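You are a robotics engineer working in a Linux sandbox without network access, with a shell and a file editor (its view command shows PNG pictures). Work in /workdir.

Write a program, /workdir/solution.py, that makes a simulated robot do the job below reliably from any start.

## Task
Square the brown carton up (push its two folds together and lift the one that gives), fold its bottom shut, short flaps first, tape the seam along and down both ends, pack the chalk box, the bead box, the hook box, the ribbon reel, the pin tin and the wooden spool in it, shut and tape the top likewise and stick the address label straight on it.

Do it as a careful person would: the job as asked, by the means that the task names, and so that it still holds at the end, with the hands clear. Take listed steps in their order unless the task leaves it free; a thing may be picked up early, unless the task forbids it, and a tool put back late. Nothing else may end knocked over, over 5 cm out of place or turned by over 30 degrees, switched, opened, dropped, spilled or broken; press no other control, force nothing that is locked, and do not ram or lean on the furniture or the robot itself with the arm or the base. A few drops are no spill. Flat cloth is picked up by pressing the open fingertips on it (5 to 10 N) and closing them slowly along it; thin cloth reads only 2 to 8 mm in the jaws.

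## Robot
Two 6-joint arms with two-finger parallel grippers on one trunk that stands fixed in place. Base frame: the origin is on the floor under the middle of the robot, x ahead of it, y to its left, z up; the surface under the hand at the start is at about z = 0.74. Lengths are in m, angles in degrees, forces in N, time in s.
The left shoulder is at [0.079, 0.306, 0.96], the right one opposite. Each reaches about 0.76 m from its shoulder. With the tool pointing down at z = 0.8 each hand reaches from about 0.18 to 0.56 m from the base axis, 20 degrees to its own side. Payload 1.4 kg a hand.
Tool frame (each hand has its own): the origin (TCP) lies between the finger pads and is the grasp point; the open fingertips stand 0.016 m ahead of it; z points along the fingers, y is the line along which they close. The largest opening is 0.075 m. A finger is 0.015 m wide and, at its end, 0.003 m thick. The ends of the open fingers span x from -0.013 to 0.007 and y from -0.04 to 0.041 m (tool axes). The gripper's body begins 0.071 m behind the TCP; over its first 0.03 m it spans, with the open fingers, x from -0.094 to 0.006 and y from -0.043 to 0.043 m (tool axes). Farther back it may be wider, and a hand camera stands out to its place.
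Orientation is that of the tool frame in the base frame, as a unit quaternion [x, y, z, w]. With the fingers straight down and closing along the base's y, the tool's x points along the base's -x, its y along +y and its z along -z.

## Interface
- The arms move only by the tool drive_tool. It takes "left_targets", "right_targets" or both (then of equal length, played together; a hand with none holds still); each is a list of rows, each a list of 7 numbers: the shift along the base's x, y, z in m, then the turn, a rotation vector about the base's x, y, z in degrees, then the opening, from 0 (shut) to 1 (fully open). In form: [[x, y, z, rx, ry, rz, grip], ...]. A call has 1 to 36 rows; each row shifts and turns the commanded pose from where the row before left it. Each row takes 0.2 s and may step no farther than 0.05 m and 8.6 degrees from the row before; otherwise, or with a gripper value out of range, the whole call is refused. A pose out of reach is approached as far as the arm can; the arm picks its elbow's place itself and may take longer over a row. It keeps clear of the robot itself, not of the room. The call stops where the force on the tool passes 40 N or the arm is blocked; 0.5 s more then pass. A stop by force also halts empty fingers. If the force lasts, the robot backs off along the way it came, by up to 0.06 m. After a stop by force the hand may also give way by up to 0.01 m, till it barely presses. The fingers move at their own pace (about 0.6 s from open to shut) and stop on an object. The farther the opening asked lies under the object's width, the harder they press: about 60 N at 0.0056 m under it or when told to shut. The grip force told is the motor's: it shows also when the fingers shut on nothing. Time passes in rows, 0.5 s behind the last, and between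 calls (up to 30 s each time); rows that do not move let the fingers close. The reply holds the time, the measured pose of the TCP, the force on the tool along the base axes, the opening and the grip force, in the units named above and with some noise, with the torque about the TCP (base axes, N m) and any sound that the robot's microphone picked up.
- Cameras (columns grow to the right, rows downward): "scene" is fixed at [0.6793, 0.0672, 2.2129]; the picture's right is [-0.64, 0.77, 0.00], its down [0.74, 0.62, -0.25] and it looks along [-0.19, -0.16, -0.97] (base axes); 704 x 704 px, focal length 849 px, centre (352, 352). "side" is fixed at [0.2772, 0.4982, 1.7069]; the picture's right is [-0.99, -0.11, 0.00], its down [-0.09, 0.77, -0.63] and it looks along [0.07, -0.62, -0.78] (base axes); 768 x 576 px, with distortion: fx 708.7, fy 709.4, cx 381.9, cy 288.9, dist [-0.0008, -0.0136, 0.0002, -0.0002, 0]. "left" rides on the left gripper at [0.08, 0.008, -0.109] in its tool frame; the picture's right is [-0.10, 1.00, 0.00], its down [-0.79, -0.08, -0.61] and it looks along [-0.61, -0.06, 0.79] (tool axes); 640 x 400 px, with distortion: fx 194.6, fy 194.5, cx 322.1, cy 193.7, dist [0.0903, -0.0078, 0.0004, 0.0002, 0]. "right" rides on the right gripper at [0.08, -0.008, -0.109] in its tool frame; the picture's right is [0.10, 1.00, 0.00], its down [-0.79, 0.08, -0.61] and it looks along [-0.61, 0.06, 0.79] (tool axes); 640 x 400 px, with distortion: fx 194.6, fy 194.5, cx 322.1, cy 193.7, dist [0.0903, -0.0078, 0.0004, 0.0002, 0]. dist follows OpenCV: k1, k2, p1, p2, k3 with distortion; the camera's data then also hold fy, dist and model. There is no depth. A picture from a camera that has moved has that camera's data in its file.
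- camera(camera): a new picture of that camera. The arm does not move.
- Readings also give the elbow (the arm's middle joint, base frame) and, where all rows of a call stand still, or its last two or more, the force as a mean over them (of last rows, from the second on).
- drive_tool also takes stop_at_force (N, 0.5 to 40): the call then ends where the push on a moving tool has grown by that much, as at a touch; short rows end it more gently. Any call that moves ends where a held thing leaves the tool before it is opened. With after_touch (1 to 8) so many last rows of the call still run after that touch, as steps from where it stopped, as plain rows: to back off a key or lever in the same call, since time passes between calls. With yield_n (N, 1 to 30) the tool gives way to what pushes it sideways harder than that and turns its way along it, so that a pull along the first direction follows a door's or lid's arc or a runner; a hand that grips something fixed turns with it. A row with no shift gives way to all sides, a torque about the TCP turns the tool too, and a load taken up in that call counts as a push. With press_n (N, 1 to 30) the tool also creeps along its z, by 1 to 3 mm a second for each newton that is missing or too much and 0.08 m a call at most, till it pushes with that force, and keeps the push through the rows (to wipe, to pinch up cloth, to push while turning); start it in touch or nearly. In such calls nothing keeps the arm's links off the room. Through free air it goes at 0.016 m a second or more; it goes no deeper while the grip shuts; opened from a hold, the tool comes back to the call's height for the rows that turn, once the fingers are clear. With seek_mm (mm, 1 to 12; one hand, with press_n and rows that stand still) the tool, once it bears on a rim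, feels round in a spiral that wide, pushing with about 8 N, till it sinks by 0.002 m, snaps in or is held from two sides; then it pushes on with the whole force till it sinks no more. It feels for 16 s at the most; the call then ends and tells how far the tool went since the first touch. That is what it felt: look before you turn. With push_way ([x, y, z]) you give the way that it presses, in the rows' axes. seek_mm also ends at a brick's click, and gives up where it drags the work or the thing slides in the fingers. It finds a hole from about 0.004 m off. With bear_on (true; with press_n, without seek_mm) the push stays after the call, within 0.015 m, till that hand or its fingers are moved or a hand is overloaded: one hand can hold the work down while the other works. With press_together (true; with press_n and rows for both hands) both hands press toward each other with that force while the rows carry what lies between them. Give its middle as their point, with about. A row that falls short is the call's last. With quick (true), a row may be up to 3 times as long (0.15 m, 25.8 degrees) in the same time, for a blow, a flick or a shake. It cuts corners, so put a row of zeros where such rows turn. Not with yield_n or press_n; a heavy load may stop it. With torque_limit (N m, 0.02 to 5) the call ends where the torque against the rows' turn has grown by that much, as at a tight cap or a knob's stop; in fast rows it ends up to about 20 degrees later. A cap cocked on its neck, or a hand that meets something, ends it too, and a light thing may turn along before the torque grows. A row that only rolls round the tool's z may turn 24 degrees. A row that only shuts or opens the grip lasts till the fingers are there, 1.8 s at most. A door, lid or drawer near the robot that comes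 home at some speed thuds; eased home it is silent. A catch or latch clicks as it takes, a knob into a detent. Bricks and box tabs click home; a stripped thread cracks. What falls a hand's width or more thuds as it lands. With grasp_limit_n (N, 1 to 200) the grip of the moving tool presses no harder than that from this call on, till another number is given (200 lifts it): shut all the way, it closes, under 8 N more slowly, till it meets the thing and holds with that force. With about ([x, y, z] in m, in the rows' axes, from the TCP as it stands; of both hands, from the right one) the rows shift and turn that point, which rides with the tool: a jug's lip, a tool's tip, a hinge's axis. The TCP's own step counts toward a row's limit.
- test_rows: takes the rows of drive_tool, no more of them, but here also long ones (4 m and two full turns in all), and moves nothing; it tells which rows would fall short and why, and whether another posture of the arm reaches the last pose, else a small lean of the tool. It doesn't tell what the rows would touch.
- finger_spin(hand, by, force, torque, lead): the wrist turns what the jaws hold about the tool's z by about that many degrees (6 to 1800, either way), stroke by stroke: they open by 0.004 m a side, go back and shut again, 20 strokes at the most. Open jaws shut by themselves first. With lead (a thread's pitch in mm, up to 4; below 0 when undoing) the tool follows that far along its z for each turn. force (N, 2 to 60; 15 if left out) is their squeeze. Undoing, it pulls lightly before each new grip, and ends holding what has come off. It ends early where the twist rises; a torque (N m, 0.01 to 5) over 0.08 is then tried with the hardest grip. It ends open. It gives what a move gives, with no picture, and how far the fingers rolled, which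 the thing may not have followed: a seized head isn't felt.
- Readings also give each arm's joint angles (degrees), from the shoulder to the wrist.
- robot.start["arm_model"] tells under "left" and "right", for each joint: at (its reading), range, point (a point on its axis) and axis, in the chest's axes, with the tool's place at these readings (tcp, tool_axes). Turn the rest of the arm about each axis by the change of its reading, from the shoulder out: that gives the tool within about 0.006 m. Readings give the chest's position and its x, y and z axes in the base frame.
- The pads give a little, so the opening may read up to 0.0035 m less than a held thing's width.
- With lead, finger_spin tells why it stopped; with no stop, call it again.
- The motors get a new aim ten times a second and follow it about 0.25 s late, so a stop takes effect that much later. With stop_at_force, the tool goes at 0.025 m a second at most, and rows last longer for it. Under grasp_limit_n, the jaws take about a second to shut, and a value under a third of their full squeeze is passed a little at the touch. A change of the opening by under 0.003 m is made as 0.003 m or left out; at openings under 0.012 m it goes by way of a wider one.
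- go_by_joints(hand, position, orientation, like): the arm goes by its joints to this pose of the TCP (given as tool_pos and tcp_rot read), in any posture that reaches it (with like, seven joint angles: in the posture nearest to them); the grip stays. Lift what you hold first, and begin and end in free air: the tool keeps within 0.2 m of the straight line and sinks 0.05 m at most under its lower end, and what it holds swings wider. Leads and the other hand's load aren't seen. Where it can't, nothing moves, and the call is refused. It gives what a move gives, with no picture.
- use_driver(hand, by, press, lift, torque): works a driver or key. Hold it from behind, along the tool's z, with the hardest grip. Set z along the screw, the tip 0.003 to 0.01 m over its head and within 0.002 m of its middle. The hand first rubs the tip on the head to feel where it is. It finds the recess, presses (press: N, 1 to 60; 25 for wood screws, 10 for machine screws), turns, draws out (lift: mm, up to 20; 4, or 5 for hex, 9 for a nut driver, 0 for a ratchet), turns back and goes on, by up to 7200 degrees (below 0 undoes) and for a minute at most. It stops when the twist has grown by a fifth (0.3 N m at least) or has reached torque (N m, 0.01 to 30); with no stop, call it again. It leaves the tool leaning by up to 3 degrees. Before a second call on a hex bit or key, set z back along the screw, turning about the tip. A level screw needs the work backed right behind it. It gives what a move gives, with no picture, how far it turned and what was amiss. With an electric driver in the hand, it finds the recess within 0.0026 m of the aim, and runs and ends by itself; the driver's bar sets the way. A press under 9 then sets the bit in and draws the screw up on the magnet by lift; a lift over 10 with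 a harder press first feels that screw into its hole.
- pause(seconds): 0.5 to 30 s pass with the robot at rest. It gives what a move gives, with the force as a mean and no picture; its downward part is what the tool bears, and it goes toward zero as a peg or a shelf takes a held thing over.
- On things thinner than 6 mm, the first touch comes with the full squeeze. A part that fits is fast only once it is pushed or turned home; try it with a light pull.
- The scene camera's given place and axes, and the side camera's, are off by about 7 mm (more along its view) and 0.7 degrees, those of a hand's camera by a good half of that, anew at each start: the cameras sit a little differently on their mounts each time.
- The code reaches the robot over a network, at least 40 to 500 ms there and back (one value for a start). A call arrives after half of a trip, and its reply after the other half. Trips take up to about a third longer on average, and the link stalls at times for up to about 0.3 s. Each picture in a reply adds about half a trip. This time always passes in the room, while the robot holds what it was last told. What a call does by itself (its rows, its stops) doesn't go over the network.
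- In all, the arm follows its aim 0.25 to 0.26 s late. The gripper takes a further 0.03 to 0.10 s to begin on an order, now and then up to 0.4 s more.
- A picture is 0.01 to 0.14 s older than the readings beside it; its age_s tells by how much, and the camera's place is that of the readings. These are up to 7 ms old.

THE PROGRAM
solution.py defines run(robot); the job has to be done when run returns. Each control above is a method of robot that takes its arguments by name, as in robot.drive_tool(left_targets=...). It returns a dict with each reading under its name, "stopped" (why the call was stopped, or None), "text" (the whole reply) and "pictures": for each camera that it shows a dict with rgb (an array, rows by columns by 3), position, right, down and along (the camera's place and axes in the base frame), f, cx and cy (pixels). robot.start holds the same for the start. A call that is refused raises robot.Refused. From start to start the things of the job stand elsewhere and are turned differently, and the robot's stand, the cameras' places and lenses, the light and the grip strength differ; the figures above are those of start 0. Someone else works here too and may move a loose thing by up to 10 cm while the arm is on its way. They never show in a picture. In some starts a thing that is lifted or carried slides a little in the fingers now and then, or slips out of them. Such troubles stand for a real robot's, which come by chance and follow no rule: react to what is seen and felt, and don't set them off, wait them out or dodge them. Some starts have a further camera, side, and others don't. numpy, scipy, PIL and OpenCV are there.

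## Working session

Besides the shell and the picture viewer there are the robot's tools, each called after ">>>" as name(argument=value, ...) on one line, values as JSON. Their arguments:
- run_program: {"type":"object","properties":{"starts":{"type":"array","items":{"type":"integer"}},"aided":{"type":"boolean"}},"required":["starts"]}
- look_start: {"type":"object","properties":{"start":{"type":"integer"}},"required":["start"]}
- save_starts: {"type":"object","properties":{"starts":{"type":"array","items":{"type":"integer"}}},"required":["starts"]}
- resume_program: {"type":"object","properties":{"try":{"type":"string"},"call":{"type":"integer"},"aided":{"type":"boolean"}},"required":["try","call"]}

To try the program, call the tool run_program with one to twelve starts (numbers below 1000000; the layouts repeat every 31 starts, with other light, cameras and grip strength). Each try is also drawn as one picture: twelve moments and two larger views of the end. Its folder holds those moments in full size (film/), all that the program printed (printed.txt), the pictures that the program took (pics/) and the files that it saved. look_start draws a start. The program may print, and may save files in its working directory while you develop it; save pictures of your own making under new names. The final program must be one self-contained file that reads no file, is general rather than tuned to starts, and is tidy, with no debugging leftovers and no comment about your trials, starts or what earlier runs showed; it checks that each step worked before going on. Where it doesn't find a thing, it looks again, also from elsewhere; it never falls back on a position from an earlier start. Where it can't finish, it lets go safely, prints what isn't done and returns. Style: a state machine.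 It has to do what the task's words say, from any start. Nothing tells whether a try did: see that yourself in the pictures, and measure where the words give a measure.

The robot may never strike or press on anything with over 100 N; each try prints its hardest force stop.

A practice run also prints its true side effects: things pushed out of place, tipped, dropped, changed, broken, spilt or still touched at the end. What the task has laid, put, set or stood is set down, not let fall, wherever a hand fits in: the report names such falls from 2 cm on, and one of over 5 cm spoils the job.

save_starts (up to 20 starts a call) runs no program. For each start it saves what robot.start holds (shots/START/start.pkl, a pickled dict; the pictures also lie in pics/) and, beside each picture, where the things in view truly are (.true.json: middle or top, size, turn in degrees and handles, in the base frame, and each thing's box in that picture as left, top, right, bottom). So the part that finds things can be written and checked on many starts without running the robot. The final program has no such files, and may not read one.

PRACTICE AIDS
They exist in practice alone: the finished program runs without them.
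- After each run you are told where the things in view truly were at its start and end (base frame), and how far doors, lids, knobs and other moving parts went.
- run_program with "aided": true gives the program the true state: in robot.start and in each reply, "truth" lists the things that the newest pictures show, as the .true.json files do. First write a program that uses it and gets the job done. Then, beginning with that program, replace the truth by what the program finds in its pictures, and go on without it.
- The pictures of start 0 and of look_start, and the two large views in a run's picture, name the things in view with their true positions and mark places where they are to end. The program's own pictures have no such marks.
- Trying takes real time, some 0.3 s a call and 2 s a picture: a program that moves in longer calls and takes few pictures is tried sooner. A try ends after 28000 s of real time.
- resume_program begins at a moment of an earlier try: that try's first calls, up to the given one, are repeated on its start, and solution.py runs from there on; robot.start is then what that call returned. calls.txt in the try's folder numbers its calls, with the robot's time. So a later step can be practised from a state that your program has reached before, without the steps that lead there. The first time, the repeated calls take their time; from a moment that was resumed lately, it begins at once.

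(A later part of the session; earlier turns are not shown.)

View /workdir/runs/137_start206/film.png

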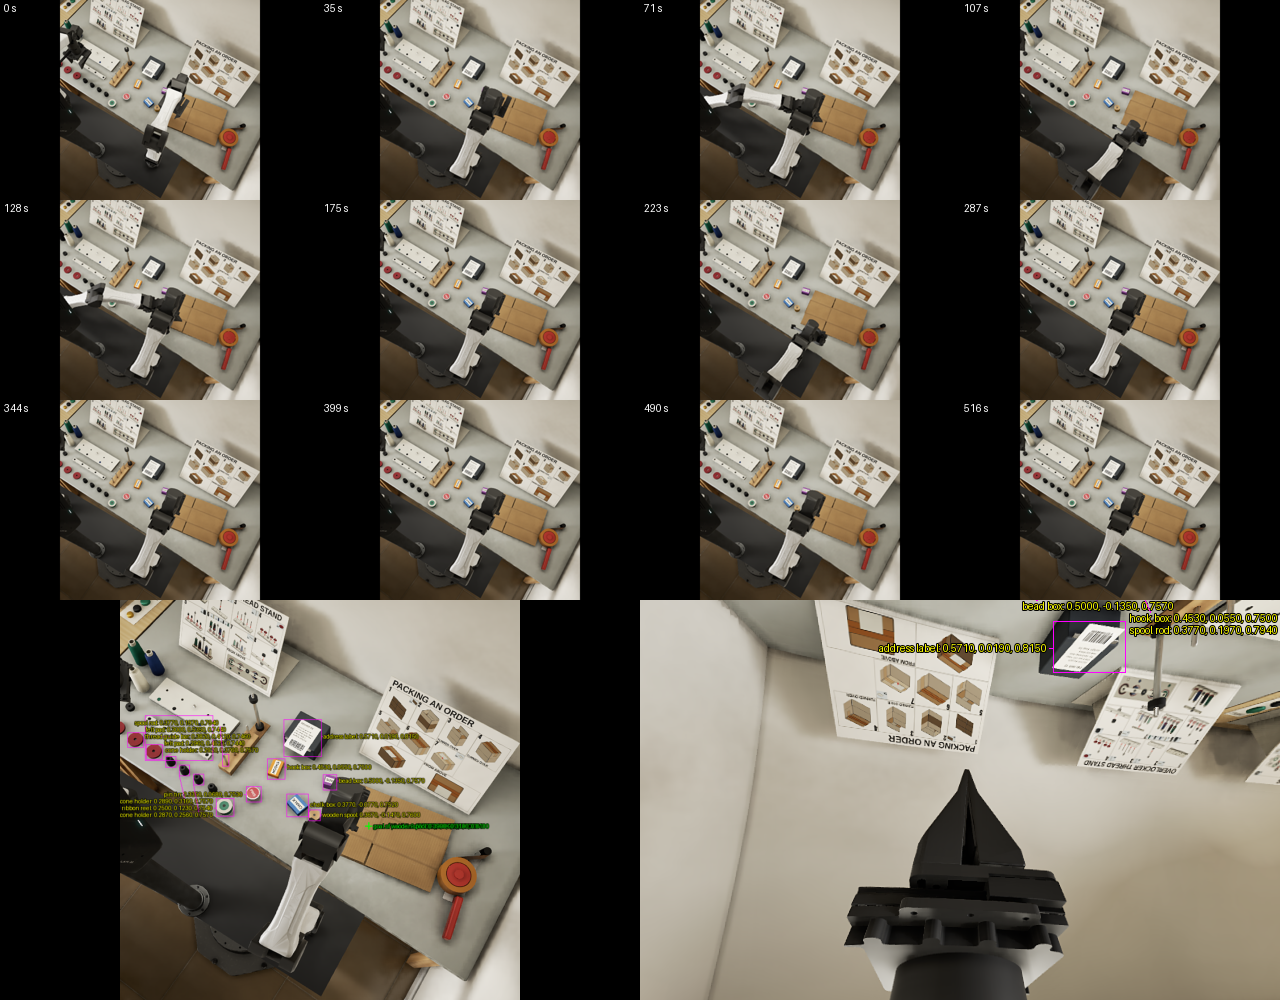

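View /workdir/runs/137_start212/film.png

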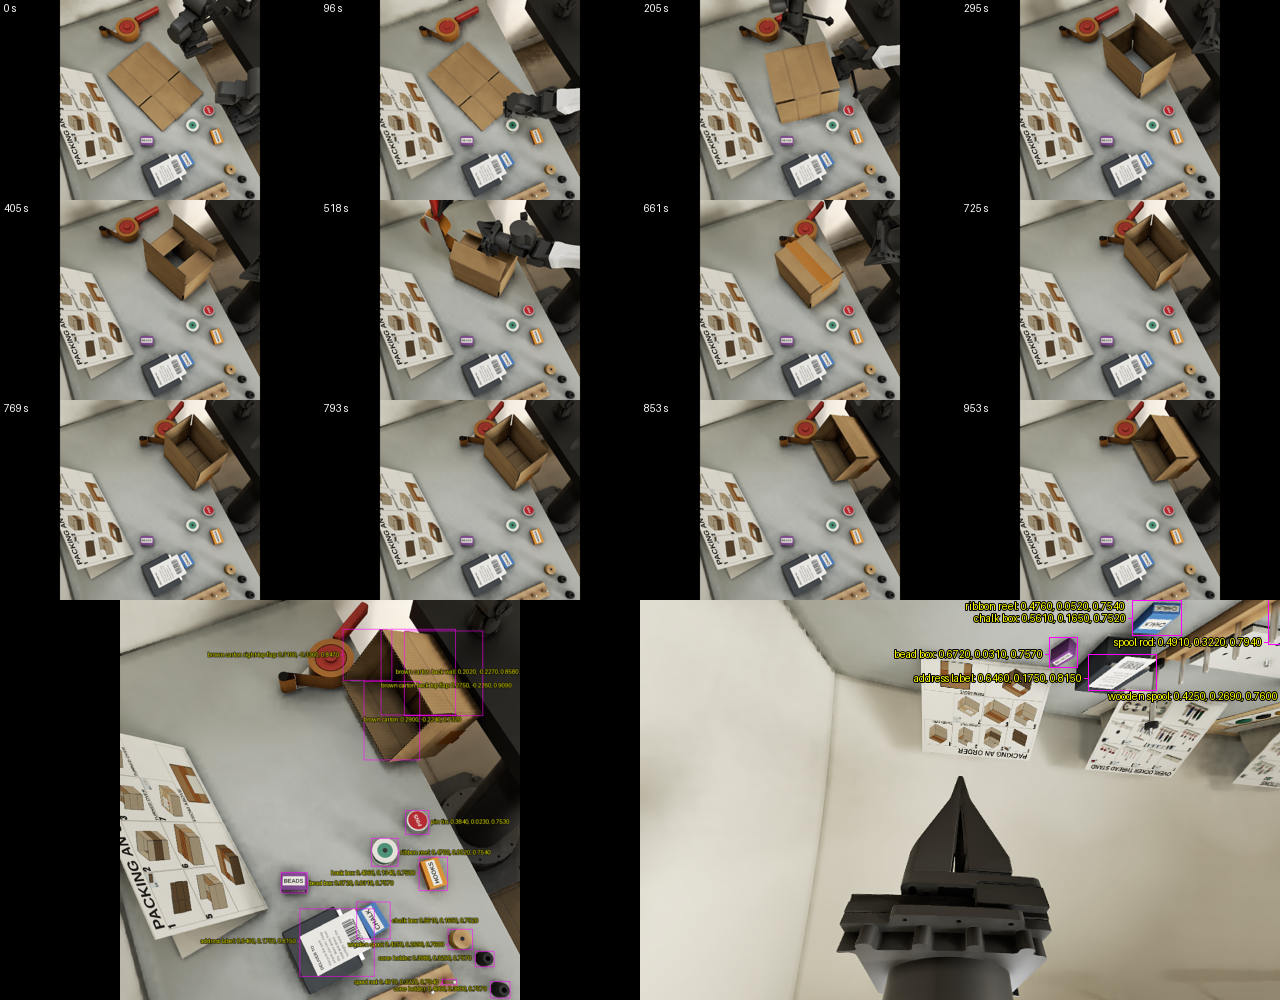

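```bash
cd /workdir; for d in runs/137_*; do echo $d $(stat -c %y $d | cut -c12-19); done; grep -n -E "^class |^def |^    def |^# ---" solution.py | awk -F'[:(]' '{printf "%s:%s; ", $1, $2}' | sed 's/    def //g; s/def //g'; echo; ls runs/137_start206/pics | wc -l; ls runs/137_start212/pics | tail -70 | tr '\n' ' '
```

```text
runs/137_start199 05:04:00
runs/137_start205 05:03:37
runs/137_start206 04:15:18
runs/137_start207 05:06:57
runs/137_start208 05:04:10
runs/137_start209 05:19:52
runs/137_start210 05:10:15
runs/137_start211 05:03:40
runs/137_start212 04:37:08
runs/137_start213 05:21:23
runs/137_start214 04:57:47
runs/137_start230 05:00:44
19:# ---------------------------------------------------------------- poses and the arms' joints; 31:class Trouble; 35:other; 39:vec; 43:unit; 48:cross; 52:cos_sin; 56:heading; 62:azimuth; 66:rx; 71:ry; 76:rz; 81:spin; 86:turn; 90:rotvec; 98:wrap; 102:frame; 110:inv; 114:apply; 118:shifted; 122:backed; 126:about; 131:axes; 138:pointing; 143:blend; 147:gap; 156:arm_base; 160:chain; 170:fk; 174:solve; 192:ik; 198:reach; 205:wrist_radius; 211:spare; 219:joint_axes; 230:loaded; 237:# ---------------------------------------------------------------- room and clearances; 239:class Block; 242:__init__; 247:distances; 256:standing; 272:tipped; 277:hand_balls; 282:arm_balls; 293:room_gap; 299:as_read; 304:self_gap; 309:arms_gap; 314:comfort; 333:best; 349:variants; 355:# ---------------------------------------------------------------- the carton's shape; 367:class Carton; 374:__init__; 383:but; 386:nudged; 391:hinge; 399:blocks; 414:points; 421:solid; 428:# ---------------------------------------------------------------- pictures; 430:ramp; 434:class View; 437:__init__; 458:pixels; 468:rays; 473:shows; 484:read; 488:brown; 491:black; 495:#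 ---------------------------------------------------------------- fitting a shape to the edges in pictures; 497:first_hits; 515:class Outline; 518:__init__; 565:offsets; 571:scores; 593:edge_lines; 609:agreeing; 632:class Fit; 638:__init__; 652:unpack; 657:edges; 692:# ---------------------------------------------------------------- from readings to true poses; 694:class Truing; 707:__init__; 715:bend; 725:true; 729:read; 735:twist; 740:calibrate; 748:unpack; 752:misses; 768:# ---------------------------------------------------------------- finding things by their looks; 776:tone; 780:class Stencil; 787:__init__; 791:outside; 796:coat; 802:paint; 813:class Solid; 816:__init__; 819:extent; 823:cast; 842:class Figure; 845:__init__; 852:paint; 864:box_looks; 865:face; 871:round_looks; 911:item_radius; 915:alike; 920:class Sighting; 923:__init__; 928:grain; 935:match; 969:vacancy; 971:vacant; 980:search; 991:search_leaning; 993:near; 998:climb; 1014:drooping; 1024:search_hanging; 1036:# ---------------------------------------------------------------- the room; 1038:item_blocks; 1045:gun_at; 1049:lying_gun; 1053:gun_blocks; 1058:class Room; 1065:__init__; 1069:anchor; 1081:shapes; 1092:things; 1095:blocks; 1106:inland; 1111:# ---------------------------------------------------------------- poses for the work on the carton; 1113:lying_flat; 1118:upright; 1123:near_foot; 1127:tilted; 1132:rolled_up; 1138:free_room; 1144:pin_pose; 1148:fold_pose; 1152:plan_squaring; 1160:plan_pin; 1163:margins; 1176:folds; 1187:clamping; 1193:plan_clamp; 1205:plan_slide; 1206:plan; 1213:squaring_margins; 1220:squaring_place; 1222:margins; 1232:on_far_flap; 1239:raising; 1255:before_shearing; 1260:set_down; 1264:plan_raising; 1265:margins; 1280:ends; 1285:plan_carry; 1290:plan_drag; 1294:options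; 1298:margins; 1307:plan_carton_drag; 1308:gain; 1314:swung; 1318:turned_over; 1324:plan_swing; 1330:bent; 1339:flap_hold; 1347:passes_corner; 1352:plan_bend; 1362:margins; 1370:pressing; 1380:plan_press; 1394:astride; 1401:plan_squeeze; 1404:margins; 1411:# ---------------------------------------------------------------- poses for the work with the tape gun; 1423:gun_load; 1427:over_gun; 1435:gun_margins; 1442:plain_holds; 1451:plan_plain_hold; 1456:gun_gap; 1460:gun_inland; 1467:gun_room; 1471:gun_aside; 1473:margins; 1480:gun_rest; 1482:margins; 1494:landing; 1502:gun_spots; 1509:plan_landing; 1513:plan_at; 1523:spot_margins; 1533:plan_gun_move; 1550:gun_tops; 1560:plan_gun_drag; 1562:gain; 1570:working_gun; 1580:paddle_pose; 1585:steady_pose; 1590:plan_holder; 1595:margins; 1604:plan_paddle; 1608:plan_steady; 1613:# ---------------------------------------------------------------- poses for packing; 1623:column; 1628:girth; 1633:gape; 1639:on_item; 1650:in_slot; 1657:plan_slot; 1662:margins; 1677:past_flaps; 1686:slot_blocks; 1690:headroom; 1695:free_slots; 1700:height; 1703:footprint; 1707:level; 1722:grip_margins; 1726:over_item; 1730:plan_grip; 1741:taking; 1745:plan_take; 1747:margins; 1764:plan_tipping; 1770:tipped_flat; 1776:plan_put; 1781:margins; 1791:plan_packing; 1798:packing_margins; 1806:# ---------------------------------------------------------------- poses for the label; its x runs away from the held end; 1808:on_feeder; 1812:label_place; 1816:label_hold; 1820:between_pads; 1825:over_label; 1829:plan_label; 1832:margins; 1841:dab; 1846:plan_dab; 1848:margins; 1856:# ---------------------------------------------------------------- places for the carton; 1858:places; 1865:best_spot; 1872:best_place; 1873:all_margins; 1882:short_flap_margins; 1891:swinging_margins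; 1899:clear_of_gun; 1901:margins; 1913:lying_place; 1915:moved; 1918:margins; 1926:taping_margins; 1934:sealing_margins; 1947:# ---------------------------------------------------------------- moving the arms; 1953:between; 1960:by_joints; 1972:joint_distance; 1976:class Route; 1979:__init__; 1983:clear; 1992:near; 1996:find; 2012:tightened; 2027:class Arms; 2030:__init__; 2041:true_up; 2047:read; 2050:bearing; 2054:pose; 2058:aim; 2061:tip; 2064:width; 2067:force; 2070:joints; 2073:shape; 2076:balls; 2079:halted; 2084:play; 2108:run; 2113:line; 2119:both; 2128:shift; 2131:grip; 2134:settle; 2141:lag; 2145:feel; 2154:travel; 2170:park; 2176:withdraw; 2197:# ---------------------------------------------------------------- looking; 2202:looking; 2208:vantages; 2215:class Eyes; 2218:__init__; 2222:look; 2233:place; 2246:unblocked; 2251:watch; 2271:roughly; 2286:# ---------------------------------------------------------------- keeping track of things; 2292:loose; 2297:agree; 2302:likelihood; 2306:class Bench; 2309:__init__; 2317:required; 2325:around; 2329:park; 2333:go; 2340:go_both; 2345:region; 2371:views_of; 2381:sure; 2385:sight; 2393:find; 2406:note; 2409:approach; 2426:review; 2439:true_up; 2471:locate; 2485:# ---------------------------------------------------------------- handling the carton; 2490:class Folder; 2493:touch; 2503:clamped; 2508:slide_flat; 2527:unmoved; 2535:pin_lower_layer; 2553:open_up; 2579:pinch; 2584:let_go; 2588:raise_up; 2616:clamp_ends; 2626:carry; 2634:drag; 2641:shift_carton; 2659:swing_over; 2674:bend; 2724:press_short_flaps; 2740:squeeze; 2763:# ---------------------------------------------------------------- working with the tape gun; 2773:class Taper; 2776:lift_gun; 2797:lay_gun; 2810:move_gun; 2830:roll; 2843:strips; 2848:hold_down; 2854:roll_on_end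; 2871:tape_seam; 2919:# ---------------------------------------------------------------- handling the items; 2924:class Packer; 2927:lift_item; 2945:still_held; 2949:release; 2955:put_item; 2964:put_back; 2968:lower; 2981:set_inside; 3007:seek; 3030:views_into_carton; 3042:# ---------------------------------------------------------------- handling the label; 3044:class Labeller; 3047:peel; 3065:views_of_label; 3071:show_label; 3085:lay_label; 3101:find_label; 3109:dab_label; 3123:# ---------------------------------------------------------------- the state machine; 3128:report; 3133:class Job; 3136:__init__; 3144:survey; 3163:clear_bench; 3177:make_room; 3195:square; 3202:spot; 3206:placed; 3212:stand; 3235:fold_short; 3250:crease_short; 3260:fold_long; 3272:take_gun; 3283:tape; 3288:check_tape; 3297:rest_gun; 3302:turn_round; 3308:lay_on_side; 3315:fetch; 3346:stow; 3351:gun_is_back; 3355:return_gun; 3363:leave_gun; 3366:stick_label; 3373:smooth_label; 3379:free_hands; 3398:lose; 3406:regroup; 3422:give_up; 3431:run; 3452:run; 
224
382_right.json 382_right.png 389_scene.json 389_scene.png 390_left.json 390_left.png 391_right.json 391_right.png 392_scene.json 392_scene.png 399_scene.json 399_scene.png 400_left.json 400_left.png 401_right.json 401_right.png 402_scene.json 402_scene.png 409_scene.json 409_scene.png 410_left.json 410_left.png 411_right.json 411_right.png 412_scene.json 412_scene.png 419_scene.json 419_scene.png 420_left.json 420_left.png 421_right.json 421_right.png 422_scene.json 422_scene.png 425_scene.json 425_scene.png 426_left.json 426_left.png 427_right.json 427_right.png 430_scene.json 430_scene.png 431_left.json 431_left.png 432_right.json 432_right.png 446_scene.json 446_scene.png 447_left.json 447_left.png 448_right.json 448_right.png 456_scene.json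 456_scene.png 457_left.json 457_left.png 458_right.json 458_right.png 466_scene.json 466_scene.png 467_left.json 467_left.png 468_right.json 468_right.png 476_scene.json 476_scene.png 477_left.json 477_left.png 478_right.json 478_right.png 
```

```bash
cd /workdir && sed -n '2197,2484p' solution.py
```

```text
# ---------------------------------------------------------------- looking

EYE = vec(0.08, 0, -0.109)


def looking(target, az, dip, distance, roll):
    """A tool pose from which the hand's camera sees a point clear of the fingers."""
    R = pointing(az, dip, roll) @ ry(14)
    return frame(target - distance * heading(az, dip) - R @ EYE, R)


def vantages(hand, target, distances=(0.38, 0.32, 0.45)):
    """Poses for looking at a point, the handiest first."""
    az, s = azimuth(target - arm_base(hand)), SIDE[hand]
    options = variants((20, 45, 0, 70, -25), (45, 32, 60, 75), distances, (0, 45, -45, 90, -90))
    return (looking(target, az - s * swing, dip, distance, s * roll) for swing, dip, distance, roll in options)


class Eyes:
    """Takes pictures and places them in the true frame."""

    def __init__(self, robot, arms):
        self.robot, self.arms = robot, arms
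        self.mount, self.scene_move, self.scene_eye, self.doubt = {}, np.eye(4), None, 6.0

    def look(self, camera, at_load=False):
        view = View(self.robot.camera(camera=camera)['pictures'][camera])
        view.camera, view.given = camera, view.T
        view.reads = {h: self.arms.read(h) for h in HANDS}
        view.shapes = {h: hand_balls(self.arms.width(h)) if at_load else self.arms.shape(h) for h in HANDS}
        if camera in HANDS:
            self.mount.setdefault(camera, inv(view.reads[camera]) @ view.T)
            view.reads[camera] = view.T @ inv(self.mount[camera])
            view.shapes[camera] = hand_balls(self.arms.width(camera))[:-4]
        return self.place(view)

    def place(self, view):
        tools = {h: self.arms.truing[h].true(view.reads[h]) for h in HANDS}
        view.hidden = np.vstack([arm_balls(h, reach(h, tools[h]), view.shapes[h]) for h in HANDS])
        if view.camera in HANDS:
            view.tool = tools[view.camera]
            view.T = view.tool @ self.arms.truing[view.camera].mount @ self.mount[view.camera]
            view.pivot, view.spread = view.tool[:3, 3], self.doubt * vec(0.003, 0.003, 0.003, 0.6, 0.6, 0.6)
        else:
            view.T = self.scene_move @ view.given
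            view.pivot, view.spread = vec(0.45, -0.2, TABLE), vec(0.002, 0.002, 0.004, 0.3, 0.3, 0.25)
            self.scene_eye = view.T[:3, 3]
        return view

    def unblocked(self, hand, T, target, radius):
        """By how many millimetres an arm in this pose keeps out of the scene camera's view of a ball."""
        balls = arm_balls(hand, reach(hand, T), hand_balls(0))
        return 1000 * (np.linalg.norm(np.cross(balls[:, :3] - target, unit(self.scene_eye - target)), axis=1) - balls[:, 3] - radius).min()

    def watch(self, hand, target, radius, blocks, skip=0, **options):
        """Takes a hand to where both it and the scene camera see a ball; skip leaves out the handiest poses."""
        beside = self.arms.balls(other(hand))

        def margins(T):
            yield comfort({hand: T}, 0.03, blocks)
            balls = arm_balls(hand, reach(hand, T), hand_balls(0.03))
            yield 1000 * min(room_gap(balls, blocks) - 0.025, arms_gap(balls, beside) - 0.05)
            yield 12 + 0.05 * self.unblocked(hand, T, target, radius)

        poses = (T for T in itertools.islice(vantages(hand, target, **options), skip, None) if spare(hand, ik(hand, T)) > 0)
        margin, T = best(poses, margins, 12)
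        if margin < 2:
            return False
        d, a = gap(T, self.arms.cmd[hand])
        if d > 0.03 or a > 6:
            self.arms.travel(hand, T, blocks)
        return True


def roughly(view, C):
    """The carton moved and turned on the table to where the view is brownest."""
    grid = np.array([(x, y, 0) for x in (-0.9, 0, 0.9) for y in (-0.8, 0.8)])
    P = np.vstack([apply(b.T, grid * b.half) for b in C.blocks()])
    shifts = np.array([(x, y, 0) for x in np.arange(-12, 13) * 0.0125 for y in np.arange(-12, 13) * 0.0125])
    brown, found = view.brown(), []
    for yaw in range(-40, 41, 8):
        M = about(C.middle, rz(yaw))
        Q = apply(M, P) + shifts[:, None]
        score = np.where(view.shows(Q.reshape(-1, 3)).reshape(Q.shape[:2]), view.read(brown, view.pixels(Q)), 0.6).mean(axis=1)
        score -= 0.1 * np.linalg.norm(shifts, axis=1) + 0.0003 * abs(yaw)
        found.append((score.max(), shifted(M, shifts[score.argmax()])))
    return C.but(max(found, key=lambda f: f[0])[1] @ C.T)


# ---------------------------------------------------------------- keeping track of things

SURE = {'flat carton': 0.35, 'rod block': 0.45, 'sheet': 0.55, 'label': 0.72, 'tape gun': 0.7}
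LEAST_MARGIN = 0.5


def loose(place=0.008, yaw=3.0, skew=0.0, short=0.0, long=0.0, tilt=0.0):
    """How far the carton's pose and shape may be from what is thought."""
    return vec(place, place, 0.002 * tilt, tilt, tilt, yaw, skew, short, short, long, long) + 1e-6


def agree(a, b):
    """Whether two sightings are of a thing that lies the same way in the same place."""
    return math.dist(a.place[:2], b.place[:2]) < 0.016 and abs(a.yaw - b.yaw) < 12 and alike(a.kind, b.kind)


def likelihood(seen):
    return seen.score - 0.08 * (seen.kind in LEANING)


class Bench:
    """What the robot knows of the bench and the carton, and how it finds that out."""

    def __init__(self, robot):
        self.arms = Arms(robot)
        self.eyes = Eyes(robot, self.arms)
        self.room = Room()
        self.carton = self.hold = self.gun_place = self.held = self.label = None
        self.slippery, self.bumps, self.fallen, self.packed = [], [], set(), {}
        self.least, self.across, self.fumbles = LEAST_MARGIN, 0.0, 0

    def required(self, plan, what):
        """The option of a plan that has margin enough. Each time that one has not, a little less is asked for."""
        margin, option = plan
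        if margin < self.least:
            self.least = max(self.least - 2.5, -9)
            raise Trouble('there is no room to ' + what)
        return option

    def around(self, *without):
        """All that a travelling arm has to keep clear of."""
        return self.room.blocks(*without) + (self.carton.blocks() if self.carton else [])

    def park(self, hands=HANDS):
        for hand in sorted(hands, key=lambda h: -self.arms.pose(h)[2, 3]):
            self.arms.park(hand, self.around())

    def go(self, hand, T, opening=None, blocks=None, **options):
        """Takes a hand to T; the other one, if it is idle and in the way, makes room."""
        goal = arm_balls(hand, reach(hand, T), self.arms.shape(hand))
        if arms_gap(goal, self.arms.balls(other(hand))) < 0.1:
            self.park([other(hand)])
        self.arms.travel(hand, T, self.around() if blocks is None else blocks, opening, **options)

    def go_both(self, poses, opening):
        goals = {h: arm_balls(h, reach(h, poses[h]), hand_balls(opening)) for h in HANDS}
        for hand in sorted(HANDS, key=lambda h: -min(arms_gap(goals[h], self.arms.balls(other(h))), 0.1)):
            self.arms.travel(hand, poses[hand], self.around(), opening)

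    def region(self, name):
        """Where a thing is looked for: middle, reach, yaw, its swing, and the places that others take up."""
        room = self.room
        if name == 'flat carton':
            return vec(0.47, -0.22, TABLE), (0.28, 0.35), -88, 48
        if room.bench is None:
            ahead = {'rod block': (0.06, 0.5, 0), 'tape gun': (-0.07, -0.34, 0)}[name]
            return self.carton.middle + ahead, 0.2, 5, 25
        yaw = azimuth(room.bench[:3, 0])
        if name == 'tape gun' and name in room.seen:
            return room.seen[name].place, 0.36 if name in self.fallen else 0.15, room.seen[name].yaw, 180 if name in self.fallen else 60
        if name in Room.LANDMARKS:
            T = room.bench @ Room.LANDMARKS[name]
            return T[:3, 3], 0.13, azimuth(T[:3, 0]), 25
        if name == 'sheet':
            return apply(room.bench, (0.43, 0.48, 0)), 0.13, yaw, 25
        if name == 'label':
            return apply(room.bench, (0.37, 0.82, 0)), 0.2, yaw - 90, 55
        others = room.things(name)
        taken = [standing(apply(room.bench, (*p, 0)), yaw, (1, 1, 0.2)) for p in ((-0.5, 0.8), (-0.5, 0), (0.4, 1.45))]
        taken += [Block(b.T, b.half + 0.012) for b in others]
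        taken += [Block(shifted(b.T, lift * UP), b.half + 0.008) for b in self.carton.blocks() for lift in (0.015, 0.035)]
        if name in self.fallen:
            return apply(room.bench, (0.3, 0.5, 0)), (0.38, 0.55), 0, 180, vacancy(taken, others + [self.carton.solid()] + self.carton.blocks())
        return apply(room.bench, (0.23, 0.74, 0)), 0.29, 0, 180, vacancy(taken)

    def views_of(self, target, reach):
        """One view after another of a patch of the table: the scene camera's, then the hands' from several sides."""
        yield self.eyes.look('scene')
        hands = sorted(HANDS, key=lambda h: np.linalg.norm(target - arm_base(h)))
        for i, (x, y) in enumerate(((0, 0), (-0.5, 0), (0.5, 0), (0, -0.5), (0, 0.5))):
            hand = hands[i == 3]
            if self.eyes.watch(hand, target + np.max(reach) * vec(x, y, 0), 0.15, self.around(), 25 * i, distances=(0.3, 0.36, 0.43)):
                yield self.eyes.look(hand)
                yield self.eyes.look('scene')

    def sure(self, name):
        """How well a thing has to match."""
        return SURE.get(name, 0.6 if name in self.fallen else 0.74)

    def sight(self, view, name, *region, **options):
        """The best match of a thing in a view; one that has fallen may lie in any way."""
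        kinds = [kind for kind in FIGURES if kind.startswith(name) and name in self.fallen] or [name]
        kinds += [was.kind for n, was in self.room.seen.items() if n == name and was.kind in LEANING]
        seen = max((search(view, kind, *region, **options) for kind in kinds), key=likelihood)
        yaw, period = self.room.seen.get(name, seen).yaw, min(STENCILS[seen.kind].period, 180 if name in ITEMS else 360)
        return Sighting(seen.kind, seen.place, yaw + wrap(seen.yaw - yaw, period or 1e-6), seen.score)

    def find(self, name, views=()):
        """Looks for a thing on the table, first in the given views and then in new ones."""
        region = self.region(name)
        patch = (self.room.seen[name].place, 0.3) if name in self.room.seen else region[:2]
        for view in itertools.chain(views, self.views_of(*patch)):
            sighting = self.sight(view, name, *region)
            if name == 'tape gun' and name in self.fallen and (sighting.score < 0.8 or sighting.kind in LEANING):
                sighting = max(sighting, search_leaning(view, *region[:2]), key=likelihood)
            if sighting.score > self.sure(name):
                return sighting
        self.fallen.add(name)
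        raise Trouble('the %s was not found' % name)

    def note(self, name, views=()):
        self.room.seen[name] = self.find(name, views)

    def approach(self, hand, name, hover, opening):
        """Takes a hand over a thing and checks that it has not been moved, from there or else from elsewhere."""
        was = self.room.seen[name]
        self.go(hand, hover(was), opening)
        seen = self.sight(self.eyes.look(hand), name, was.place, 0.03, was.yaw, 180 if name in ITEMS else 30, vacancy(self.room.things(name)))
        unclear = seen.score < 0.8 * self.sure(name)
        if unclear:
            self.park()
            found = self.find(name)
            seen = seen if seen.score > 0.55 * self.sure(name) and agree(seen, found) else found
        self.room.seen[name] = seen
        if not agree(seen, was):
            raise Trouble('the %s is not where it was seen' % name)
        if unclear:
            self.go(hand, hover(seen), opening)
        return seen

    def review(self):
        """Checks with the scene camera that the loose things in its sight are still in their places."""
        view = self.eyes.look('scene')
        for name in [n for n in ('tape gun', 'label', *ITEMS) if n in self.room.seen]:
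            was, eye = self.room.seen[name], view.T[:3, 3]
            P = np.array([vec(*b.T[:2, 3], was.place[2]) + d for b in self.room.shapes(name) for d in 0.025 * RING[::3]])
            far = np.linalg.norm(P - eye, axis=1, keepdims=True)
            if view.shows(P).all() and first_hits(eye, (P - eye) / far, self.carton.blocks())[0].min() > 8:
                sure = self.sure(name)
                if search(view, was.kind, was.place, 0.004, was.yaw, 0).score < 0.75 * sure:
                    seen = self.sight(view, name, *self.region(name))
                    self.room.seen[name] = seen if seen.score > sure else was

    def true_up(self, scene):
        """Views the flat carton from many poses to learn how the arms and cameras truly lie. Returns the views."""
        arms, C, sightings, views = self.arms, self.carton, [], []
        blocks = [Block(b.T, b.half + 0.025) for b in self.around()] + [standing((0.6, 0), 0, (0.85, 2, 0.1))]
        for hand in HANDS:
            poses = [T for T in vantages(hand, C.middle, (0.29, 0.38)) if spare(hand, ik(hand, T)) > 10
                     and comfort({hand: T}, 0, blocks) > 10 and T[2, 3] > TABLE + 0.14]
            joints = np.array([ik(hand, T) for T in poses]) * vec(2, 2, 2, 1, 1, 0.7)
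            picked = [0]
            while len(picked) < 5:
                picked.append(int(np.linalg.norm(joints[:, None] - joints[picked], axis=2).min(axis=1).argmax()))
            for i in sorted(picked[1:], key=lambda k: joints[k, 5]) + [0]:
                arms.travel(hand, poses[i], blocks, 0)
                view = self.eyes.look(hand)
                fit = Fit(C, loose(0, 0), [view])
                views.append(view)
                if fit.found > 80 and fit.support > 0.5:
                    sightings.append((hand, view.reads[hand], fit.moves[0] @ view.tool @ arms.truing[hand].mount,
                                      fit.P[-6:, -6:] * np.outer(view.spread, view.spread)))
            arms.park(hand, blocks)
        again = Fit(C, loose(0.006, 1.5), [self.eyes.look('scene')])
        if again.support < 0.5 or np.linalg.norm(again.shape.middle - C.middle) > 0.004:
            raise Trouble('the carton moved while it was measured')
        truing, slide, misses = calibrate(sightings, C.middle)
        if min(sum(s[0] == h and m < 60 for s, m in zip(sightings, misses)) for h in HANDS) < 3:
            raise Trouble('the views of the carton do not agree')
        arms.true_up(truing)
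        self.carton, self.eyes.doubt = C.but(slide @ C.T), 1.0
        scene.pivot, scene.spread = scene.T[:3, 3], vec(0.007, 0.007, 0.012, 0.7, 0.7, 0.7)
        self.eyes.scene_move = Fit(self.carton, loose(0, 0), [scene]).moves[0] @ self.eyes.scene_move
        return [self.eyes.place(view) for view in [scene] + views]

    def locate(self, spread, watchers=HANDS, cameras=(), guesses=()):
        """Fits the carton to the pictures of the scene camera, of some hands that go to look and of other cameras."""
        watchers = [h for h in watchers if self.eyes.watch(h, self.carton.middle, 0.16, self.around())]
        views, guesses = [self.eyes.look(camera) for camera in ('scene', *watchers, *cameras)], guesses or [self.carton]
        fits = [Fit(C, spread, views) for C in guesses]
        if max(fit.support for fit in fits) < 0.6:
            fits += [Fit(roughly(views[0], C), np.maximum(2 * spread, loose(0.015, 6)), views) for C in guesses]
        fit = max(fits, key=lambda f: f.support * f.found ** 0.15)
        if fit.support < 0.4:
            raise Trouble('the carton does not look as it should')
        self.carton = fit.shape
        return self.carton
```

```bash
cd /workdir && sed -n '355,426p;1104,1142p;1185,1204p;1280,1329p;1856,1924p;2485,2535p;2579,2673p' solution.py
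```

```text
# ---------------------------------------------------------------- the carton's shape

LENGTH, WIDTH, BOARD, FLAP, SLOT = 0.22, 0.15, 0.0035, 0.075, 0.003
END = LENGTH / 2 + BOARD
SIDES = 'LRNF'
SHUT = dict.fromkeys(SIDES, 90.0)
RIM = {'L': 0.0475, 'R': 0.0475, 'N': 0.051, 'F': 0.051}
SPAN = {'L': WIDTH / 2, 'R': WIDTH / 2, 'N': LENGTH / 2, 'F': LENGTH / 2}
RING = np.array([(x, y, 0) for x in np.linspace(-1, 1, 9) for y in np.linspace(-1, 1, 7) if max(abs(x), abs(y)) == 1])
SHELL = np.array([p for p in itertools.product(*(np.linspace(-1, 1, n) for n in (9, 7, 9))) if np.abs(p).max() == 1])


class Carton:
    """Pose and shape of the carton.

    Its frame sits in the middle of the near long wall: x runs along that wall to the right, y across
    to the far wall and z toward the end that is worked on. The sides are Left, Right, Near and Far.
    A flap's angle is 0 in line with its wall and 90 when shut. Sealed: the other end is shut."""

    def __init__(self, T, skew, flaps=None, sealed=False):
        self.T, self.skew, self.sealed = T, skew, sealed
        self.flaps = dict.fromkeys(SIDES, 0.0) | (flaps or {})
        self.e, self.f, self.w = T[:3, :3].T
        self.g = T[:3, :3] @ heading(skew)
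        self.middle = T[:3, 3] + WIDTH / 2 * self.g
        self.yaw = azimuth(self.e)
        self.top = self.middle + (RIM['N'] + BOARD) * self.w

    def but(self, T=None, skew=None, **flaps):
        return Carton(self.T if T is None else T, self.skew if skew is None else skew, self.flaps | flaps, self.sealed)

    def nudged(self, d):
        """The carton after a shift (3), a turn about its middle (3) and changes of skew (1) and flaps (4)."""
        T = shifted(about(self.middle, spin(d[3:6])) @ self.T, d[:3])
        return self.but(T, self.skew + d[6], **{k: self.flaps[k] + x for k, x in zip(SIDES, d[7:])})

    def hinge(self, k):
        """The middle of a flap's crease, the inward normal of its wall and the crease's direction."""
        if k in 'LR':
            s = 1 if k == 'R' else -1
            return self.middle + s * LENGTH / 2 * self.e + RIM[k] * self.w, s * cross(self.w, self.g), self.g
        s = 1 if k == 'F' else -1
        return self.middle + s * WIDTH / 2 * self.g + RIM[k] * self.w, -s * self.f, self.e

    def blocks(self, without=''):
        """The boards: for each side its flap at the working end, its wall and its other flap."""
        out = []
        for k in SIDES:
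            p, n, t = self.hinge(k)
            for i, (root, way, angle, size) in enumerate([
                    (p, self.w, self.flaps[k], FLAP), (p, -self.w, 0, 2 * RIM[k]),
                    (p - 2 * RIM[k] * self.w, -self.w, 90 * self.sealed, FLAP)]):
                c, s = cos_sin(angle)
                along, outward = c * way + s * n, s * way - c * n
                T = frame(root + size / 2 * along + BOARD / 2 * outward, np.column_stack([t, along, outward]))
                if i or k not in without:
                    out.append(Block(T, (SPAN[k] - (SLOT if i != 1 else 0), size / 2, BOARD / 2), True))
        return out

    def points(self):
        """Points all over the walls, the straight flaps and both ends."""
        along, across, up = SHELL.T
        low, high = (RIM['N'] + (BOARD if shut else FLAP) for shut in (self.sealed, min(self.flaps.values()) > 80))
        return (self.middle + np.outer(along * (LENGTH / 2 + BOARD), self.e) + np.outer(across * (WIDTH / 2 + BOARD), self.g)
                + np.outer((up + 1) / 2 * (low + high) - low, self.w))

    def solid(self):
        """One block round the squared carton without the flaps of its working end."""
        open_end = 0 if self.sealed else FLAP / 2
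        half = vec(LENGTH / 2, WIDTH / 2, RIM['N'] + open_end) + BOARD
        return Block(frame(self.middle - open_end * self.w, self.T[:3, :3]), half, True)

        return blocks + self.things(*without)

    def inland(self, P):
        """How far behind the table's front edge the points lie at the least."""
        return apply(inv(self.bench), P)[..., 0].min()


# ---------------------------------------------------------------- poses for the work on the carton

def lying_flat(middle, yaw):
    e = heading(yaw)
    return Carton(frame(vec(*middle[:2], TABLE + BOARD) - WIDTH / 2 * e, np.column_stack([e, UP, cross(e, UP)])), 2)


def upright(middle, yaw, sealed, **flaps):
    z = TABLE + RIM['N'] + (BOARD if sealed else FLAP)
    return Carton(frame(vec(*middle[:2], z) - WIDTH / 2 * heading(yaw + 90), rz(yaw)), 90, flaps, sealed)


def near_foot(C):
    return vec(*(C.T[:3, 3] - BOARD * C.f)[:2], TABLE)


def tilted(C, angle):
    """A standing carton, tipped toward the robot over its near lower edge."""
    return C.but(about(near_foot(C), turn(C.e, angle)) @ C.T)


def rolled_up(C):
    """The standing carton that would become this lying one if it were tipped over."""
    standing_here = upright(C.middle, C.yaw, C.sealed).but(skew=C.skew)
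    return standing_here.but(shifted(standing_here.T, (C.T - tilted(standing_here, 90).T)[:3, 3] * (1, 1, 0)))


def free_room(C, room, blocks):
    """How many millimetres the carton stays clear of the blocks and of the table's front edge."""
    P = np.maximum(C.points(), (-math.inf, -math.inf, TABLE + 0.012))
    return 1000 * min(distances(P, blocks).min() - 0.008, room.inland(P) - 0.005)



def clamping(points, hand, option):
    """One of two hands whose shut fingertips hold the carton between them at a pair of points."""
    swing, dip, roll = option
    return tipped(points[hand], pointing(azimuth(points[other(hand)] - points[hand]) + SIDE[hand] * swing, dip, SIDE[hand] * roll))


def plan_clamp(stations, options, enough=15.0):
    """For each hand, how it points while the carton is taken through stations: pairs of points and the blocks there."""
    plans = {}
    for hand in HANDS:
        def margins(option):
            for points, blocks in stations:
                yield comfort({h: clamping(points, h, o) for h, o in (plans | {hand: option}).items()}, 0, blocks)

        margin, plans[hand] = best(options, margins, enough)
    return margin, plans


def ends(C, place, out=0.0, lift=0.0):
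    """The points of the two end walls at a place across the carton and up from its middle."""
    return {h: C.middle + place[0] * C.g + (place[1] + lift) * UP - SIDE[h] * (END + out) * C.e for h in HANDS}


def plan_carry(C, goal, blocks):
    stations = [(ends(c, HANDLE, out), blocks + [c.solid()]) for c in (C, goal) for out in (0, 0.02)]
    return plan_clamp(stations, variants((10, 35, 55, 70, 85), (55, 45, 65, 75), ROLLS))


def plan_drag(tops, gain, blocks):
    """How a hand presses on one of the tops of a thing that cannot be taken, and the way that it draws it.

    Tops and gain depend on that way. The gain tells how much better off the thing is after it."""
    def options(way):
        return [(hand, tipped(p, pointing(azimuth(p - arm_base(hand)) + swing, dip, roll)), way) for hand in HANDS[::-1] for p in tops(way)
                for dip, swing, roll in variants((55, 42, 70, 30, 20), (0, -25, 25, -50, 50), (0, 90, -90))]

    def margins(option):
        hand, T, way = option
        for d in (0 * way, 0.035 * UP, way):
            yield comfort({hand: shifted(T, d)}, 0, blocks)

    ways = sorted((0.08 * heading(az) for az in range(0, 360, 15)), key=gain, reverse=True)
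    return best((option for way in ways[:5] for option in options(way)), margins, 5)


def plan_carton_drag(C, goal, room, blocks):
    def gain(way):
        return 2 * min(free_room(C.but(shifted(C.T, way)), room, blocks), 15) - 1000 * math.dist(C.middle + way, goal.middle)

    return plan_drag(lambda way: [C.top - 0.3 * way + along * C.e for along in (0, 0.06, -0.06)], gain, blocks + [C.solid()])


def swung(C, angle):
    return C.but(shifted(about(ends(C, PIVOT)['left'], turn(C.e, -angle)) @ C.T, SWING_HEIGHT * UP))


def turned_over(C):
    """The lying carton that a standing one swings into. Its open end is now the one that is worked on."""
    T = swung(C, 90).T @ frame(WIDTH * heading(C.skew), rx(180))
    return Carton(shifted(T, (TABLE + BOARD - T[2, 3]) * UP - 0.05 * C.f), 180 - C.skew, sealed=True)


def plan_swing(C, blocks, tried=()):
    around = blocks + [Block(frame(C.middle, rz(C.yaw)), (END, 0.17, 0.2), True)]
    stations = [(ends(C, np.add(PIVOT, (ahead, 0)), *place), around) for ahead, *place in ((0, 0, 0), (0.045, 0, SWING_HEIGHT), (0, 0.02, 0))]
    return plan_clamp(stations, [option for option in BITING if option not in tried], 8)


# ---------------------------------------------------------------- places for the carton

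def places(x, y, yaws):
    """Places round a preferred one, the nearest first."""
    steps = np.arange(-7, 8) * 0.02
    grid = sorted(itertools.product(steps, steps, range(len(yaws))), key=lambda p: math.hypot(p[0], p[1], 0.025 * p[2]))
    return [((x + dx, y + dy), yaws[i]) for dx, dy, i in grid]


def best_spot(spots, margins, enough):
    """The best of the spots or, if none is good enough, of those close round that one."""
    (x, y), yaw = best(spots, margins, enough)[1]
    steps = variants(*[(0, 0.007, -0.007, 0.014, -0.014)] * 2, (0, 3, -3))
    return best([((x + dx, y + dy), yaw + turned) for dx, dy, turned in steps], margins, enough)


def best_place(spots, sealed, margins, room, blocks, enough=11.0):
    def all_margins(spot):
        C = upright(*spot, sealed)
        yield free_room(C, room, blocks)
        yield from margins(C, blocks)

    margin, spot = best_spot(spots, all_margins, enough)
    return margin, upright(*spot, sealed)


def short_flap_margins(C, blocks):
    for hand in HANDS:
        yield max(spare(hand, ik(hand, pressing(C, hand, (swing, 55, 0), PRESS)[0])) for swing in (0, 30))
    yield plan_press(C, blocks)[0]
    for k in 'LR':
        yield plan_squeeze(C, k, blocks)[0] + 5
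        yield plan_bend(C, k, BEND[k], blocks)[0]


def swinging_margins(C, blocks, start, end):
    C = C.but(**SHUT)
    yield 1000 * min(distances(c.points(), blocks).min() for c in (swung(C, 30), swung(C, 60), turned_over(C))) - 10
    yield plan_raising(turned_over(C), end, blocks)[0] + 4
    yield plan_swing(C, blocks)[0]
    yield max(plan_carry(start, C, blocks)[0] + 6, 2)


def clear_of_gun(C, seen, room):
    """Where a standing carton that hems the gun in can be shifted to, if anywhere."""
    def margins(goal, blocks):
        yield (gun_gap(seen, [goal.solid()]) - now - 20) / 5
        yield 14 - 40 * math.dist(goal.middle[:2], FOLDING_SPOTS[0][0])
        yield 3 * (gun_gap(seen, [C.but(blend(C.T, goal.T, 0.3)).solid()]) - now)
        yield plan_carry(goal, goal, blocks)[0] + 5

    now = gun_gap(seen, [C.solid()])
    if C.w[2] > 0.5 and now < 50:
        margin, goal = best_place(places(*C.middle[:2], C.yaw + vec(0, -12, 12)), C.sealed, margins, room, room.blocks(), 8)
        return goal if margin > 1 else None


def lying_place(C, end, room, blocks):
    """Where a lying carton can be shifted to, so that it can be stood up from there."""
    def moved(place, yaw):
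        return C.but(shifted(about(C.middle, rz(yaw - C.yaw)) @ C.T, vec(*place, C.middle[2]) - C.middle))

    def margins(c):
        yield free_room(c, room, blocks)
        yield plan_raising(c, end, blocks)[0] + 4
        yield plan_carry(C, c, blocks)[0] + 8

    return best((moved(*spot) for spot in places(0.45, -0.2, (-76, -86))), margins, 10)

# ---------------------------------------------------------------- handling the carton

CLAMP_FORCE = 6.0


class Folder(Bench):
    """The moves that shift, open, turn and fold the carton."""

    def touch(self, hand, T, level=TABLE):
        """Feels for a level under a pose. Returns by how much it seems to lie too high, and the hand's lag in free air."""
        self.arms.line(hand, shifted(T, (level + 0.01 - apply(T, TIP)[2]) * UP), step=0.012)
        self.arms.shift(hand, -0.002 * UP)
        trail = self.arms.lag(hand)
        error = self.arms.feel(hand, -0.002 * UP, trail) - level
        if abs(error) > 0.011:
            raise Trouble('something is in the way of the fingers')
        return error, trail

    def clamped(self, points, plans, force, down=0.0):
        """The commands under which the two fingertips push toward each other at the points."""
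        way = force * unit(points['right'] - points['left'])
        return {h: loaded(h, clamping(points, h, plans[h]), [(SIDE[h] * way - down * UP, points[h])]) for h in HANDS}

    def slide_flat(self, goal):
        arms, C = self.arms, self.carton
        plans, depth = self.required(plan_slide(C, goal, self.room.blocks()), 'slide the carton')
        errors = dict.fromkeys(HANDS, 0.0)

        def points(C, out, up):
            return {h: vec(*p[:2], TABLE + errors[h] + up) for h, p in folds(C, depth, out).items()}

        self.go_both(self.clamped(points(C, 0.011, 0.06), plans, 0), 0)
        C = self.unmoved(loose(0.004, 1))
        for h in HANDS:
            errors[h], _ = self.touch(h, clamping(points(C, 0.011, 0), h, plans[h]))
            arms.shift(h, 0.004 * UP)
        arms.both(*[self.clamped(points(C, out, 0.0005), plans, *push) for out, push in ((0.011, [0]), (0.002, [0]), (0.002, (2.5, 1.5)))], step=0.004)
        way = [C.but(blend(C.T, goal.T, s)) for s in (0.25, 0.5, 0.75, 1)]
        arms.both(*[self.clamped(points(c, 0.002, 0.0005), plans, 2.5, 1.5) for c in way], step=0.007)
        self.carton = goal
        arms.both(*[self.clamped(points(goal, 0.011, up), plans, 0) for up in (0.003, 0.07)], step=0.01)

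    def unmoved(self, spread):
        """Checks with all cameras that the carton is still where the hands have come for it."""
        was = self.carton
        d, a = gap(was.T, self.locate(spread, (), HANDS).T)
        if d > 0.012 or a > 5:
            raise Trouble('the carton has been moved')
        return self.carton

    def pin_lower_layer(self, pin):
    def pinch(self, hand, force):
        self.arms.grip(hand, 0, grasp_limit_n=force)
        if not 0.0008 < self.arms.width(hand) < 0.008:
            raise Trouble('the fingers missed the flap')

    def let_go(self, hand, opening=0.03, back=0.045):
        self.arms.grip(hand, opening)
        self.arms.line(hand, backed(self.arms.cmd[hand], back))

    def raise_up(self, goal):
        """Takes the carton by its far flap and stands it at the goal, squared."""
        arms, C = self.arms, self.carton
        goal = before_shearing(goal)
        option = self.required(plan_raising(C, goal, self.room.blocks()), 'stand the carton up')
        self.go('right', backed(raising(C, goal, *option)[0][1], 0.04), 0.036)
        steps = raising(self.unmoved(loose(0.004, 1.5, 2, 1, 2)), goal, *option)
        path = [T for _, T in steps]
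        arms.line('right', *path[:2], step=0.01)
        arms.line('right', path[2], step=0.01, opening=0.022)
        self.pinch('right', 30)
        arms.line('right', *path[3:], step=0.012)
        leaning = steps[-1][0]
        self.carton = leaning.but(skew=90 if C.sealed else 78)
        self.carton = self.carton.but(shifted(leaning.T, leaning.hinge('F')[0] - self.carton.hinge('F')[0]))
        for _ in range(0 if C.sealed else 4):
            C = self.locate(loose(0.008, 3, 8, 1, 3, 2), ['left'], ['right'])
            if abs(C.skew - 90) < 2:
                break
            shear = -(WIDTH * C.g @ C.e + math.copysign(0.002, C.g @ C.e)) * heading(C.yaw)
            T = on_far_flap(leaning, 74, option[1])
            leaning = leaning.but(shifted(leaning.T, shear))
            arms.line('right', shifted(T, -0.008 * C.f), shifted(T, shear - 0.008 * C.f), on_far_flap(leaning, 79, option[1]), step=0.008)
            self.carton = C.but(skew=90)
        arms.line('right', set_down(leaning, option[1]), step=0.005, opening=0.0125 * C.sealed)
        self.carton = upright(self.carton.middle + 0.015 * leaning.f, self.carton.yaw, C.sealed, **C.flaps)
        self.let_go('right', back=0.036)

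    def clamp_ends(self, place, plans):
        """Takes the standing carton between two fingertips. Returns the commands for holding it elsewhere."""
        def at(C, lift, force=CLAMP_FORCE, out=0.0):
            return self.clamped(ends(C, place, out, lift), plans, force)

        self.go_both(at(self.carton, 0, 0, 0.02), 0)
        C = self.unmoved(loose(0.004, 1.5, 1))
        self.arms.both(at(C, 0, 0), at(C, 0), step=0.005)
        return at

    def carry(self, goal):
        """Shifts the carton to the goal when it lies or its upper end is shut."""
        plans = self.required(plan_carry(self.carton, goal, self.room.blocks()), 'shift the carton')
        at, C = self.clamp_ends(HANDLE, plans), self.carton
        self.arms.both(*[at(C.but(blend(C.T, goal.T, s)), 0.004) for s in (0, 0.25, 0.5, 0.75, 1)], step=0.006)
        C = self.carton = C.but(goal.T)
        self.arms.both(at(C, 0), at(C, 0, 0), at(C, 0.01, 0, 0.02), step=0.008)

    def drag(self, hand, T, way, force):
        """Presses the fingertips on a thing at T and draws it along."""
        self.go(hand, shifted(T, 0.035 * UP), 0)
        pushes = [(shifted(T, share * way), force * (0.4 * min(5 * share, 1) * unit(way) - UP)) for share in (0, 0.2, 1)]
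        self.arms.line(hand, T, *[loaded(hand, P, [(push, apply(P, TIP))]) for P, push in pushes], step=0.007)
        self.arms.line(hand, shifted(T, way), shifted(T, way + 0.035 * UP), step=0.012)

    def shift_carton(self, goal):
        """Takes the standing carton to the goal or part of the way: between two fingertips, by a long flap or under one fingertip."""
        C, blocks = self.carton, self.room.blocks()
        bends = [(k, BEND[k] if C.flaps[k] > 10 else -1) for k in 'FN' if C.flaps[k] < 70]

        def means():
            for part in (C.but(blend(C.T, goal.T, share)) for share in (1, 0.5, 0.25)):
                if min(C.flaps.values()) > 28:
                    yield plan_carry(C, part, blocks)[0], functools.partial(self.carry, part)
                for bend in bends:
                    yield plan_bend(C, *bend, blocks, part)[0], functools.partial(self.bend, *bend, part)
            if not bends:
                margin, option = plan_carton_drag(C, goal, self.room, blocks)
                yield margin, functools.partial(self.drag, *option, 12)

        self.required(best(means(), lambda plan: plan[:1], LEAST_MARGIN), 'shift the carton')[1]()
        self.locate(loose(0.012, 4, 1.5, 3, 6))

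    def swing_over(self):
        """Lifts the carton by two points off its middle, so that it swings onto its side, and lays it down."""
        plans = self.required(plan_swing(self.carton, self.room.blocks(), self.slippery), 'turn the carton over')
        at, C = self.clamp_ends(PIVOT, plans), self.carton
        self.arms.both(at(C, 0.028), step=0.005)
        leaning = C.but(about(near_foot(C) + (WIDTH + 2 * BOARD) * C.f, turn(C.e, -12)) @ C.T)
        if self.locate(loose(0.004, 1.5, tilt=2), (), HANDS, [C, leaning]).f[2] > -0.08:
            self.slippery += plans.values()
            self.arms.both(at(C, 0.028, 0, 0.02), step=0.008)
            raise Trouble('the fingertips slide on the carton')
        farther, past, nearer = (C.but(shifted(C.T, ahead * C.f)) for ahead in (0.045, -0.02, -0.04))
        self.carton = turned_over(C)
        self.arms.both(at(C, SWING_HEIGHT), at(farther, 0.08), at(farther, 0.059), at(past, 0.054), at(nearer, 0.043), step=0.005)
        self.arms.both(at(nearer, 0.043, 0), at(nearer, 0.05, 0, 0.025), step=0.008)
```

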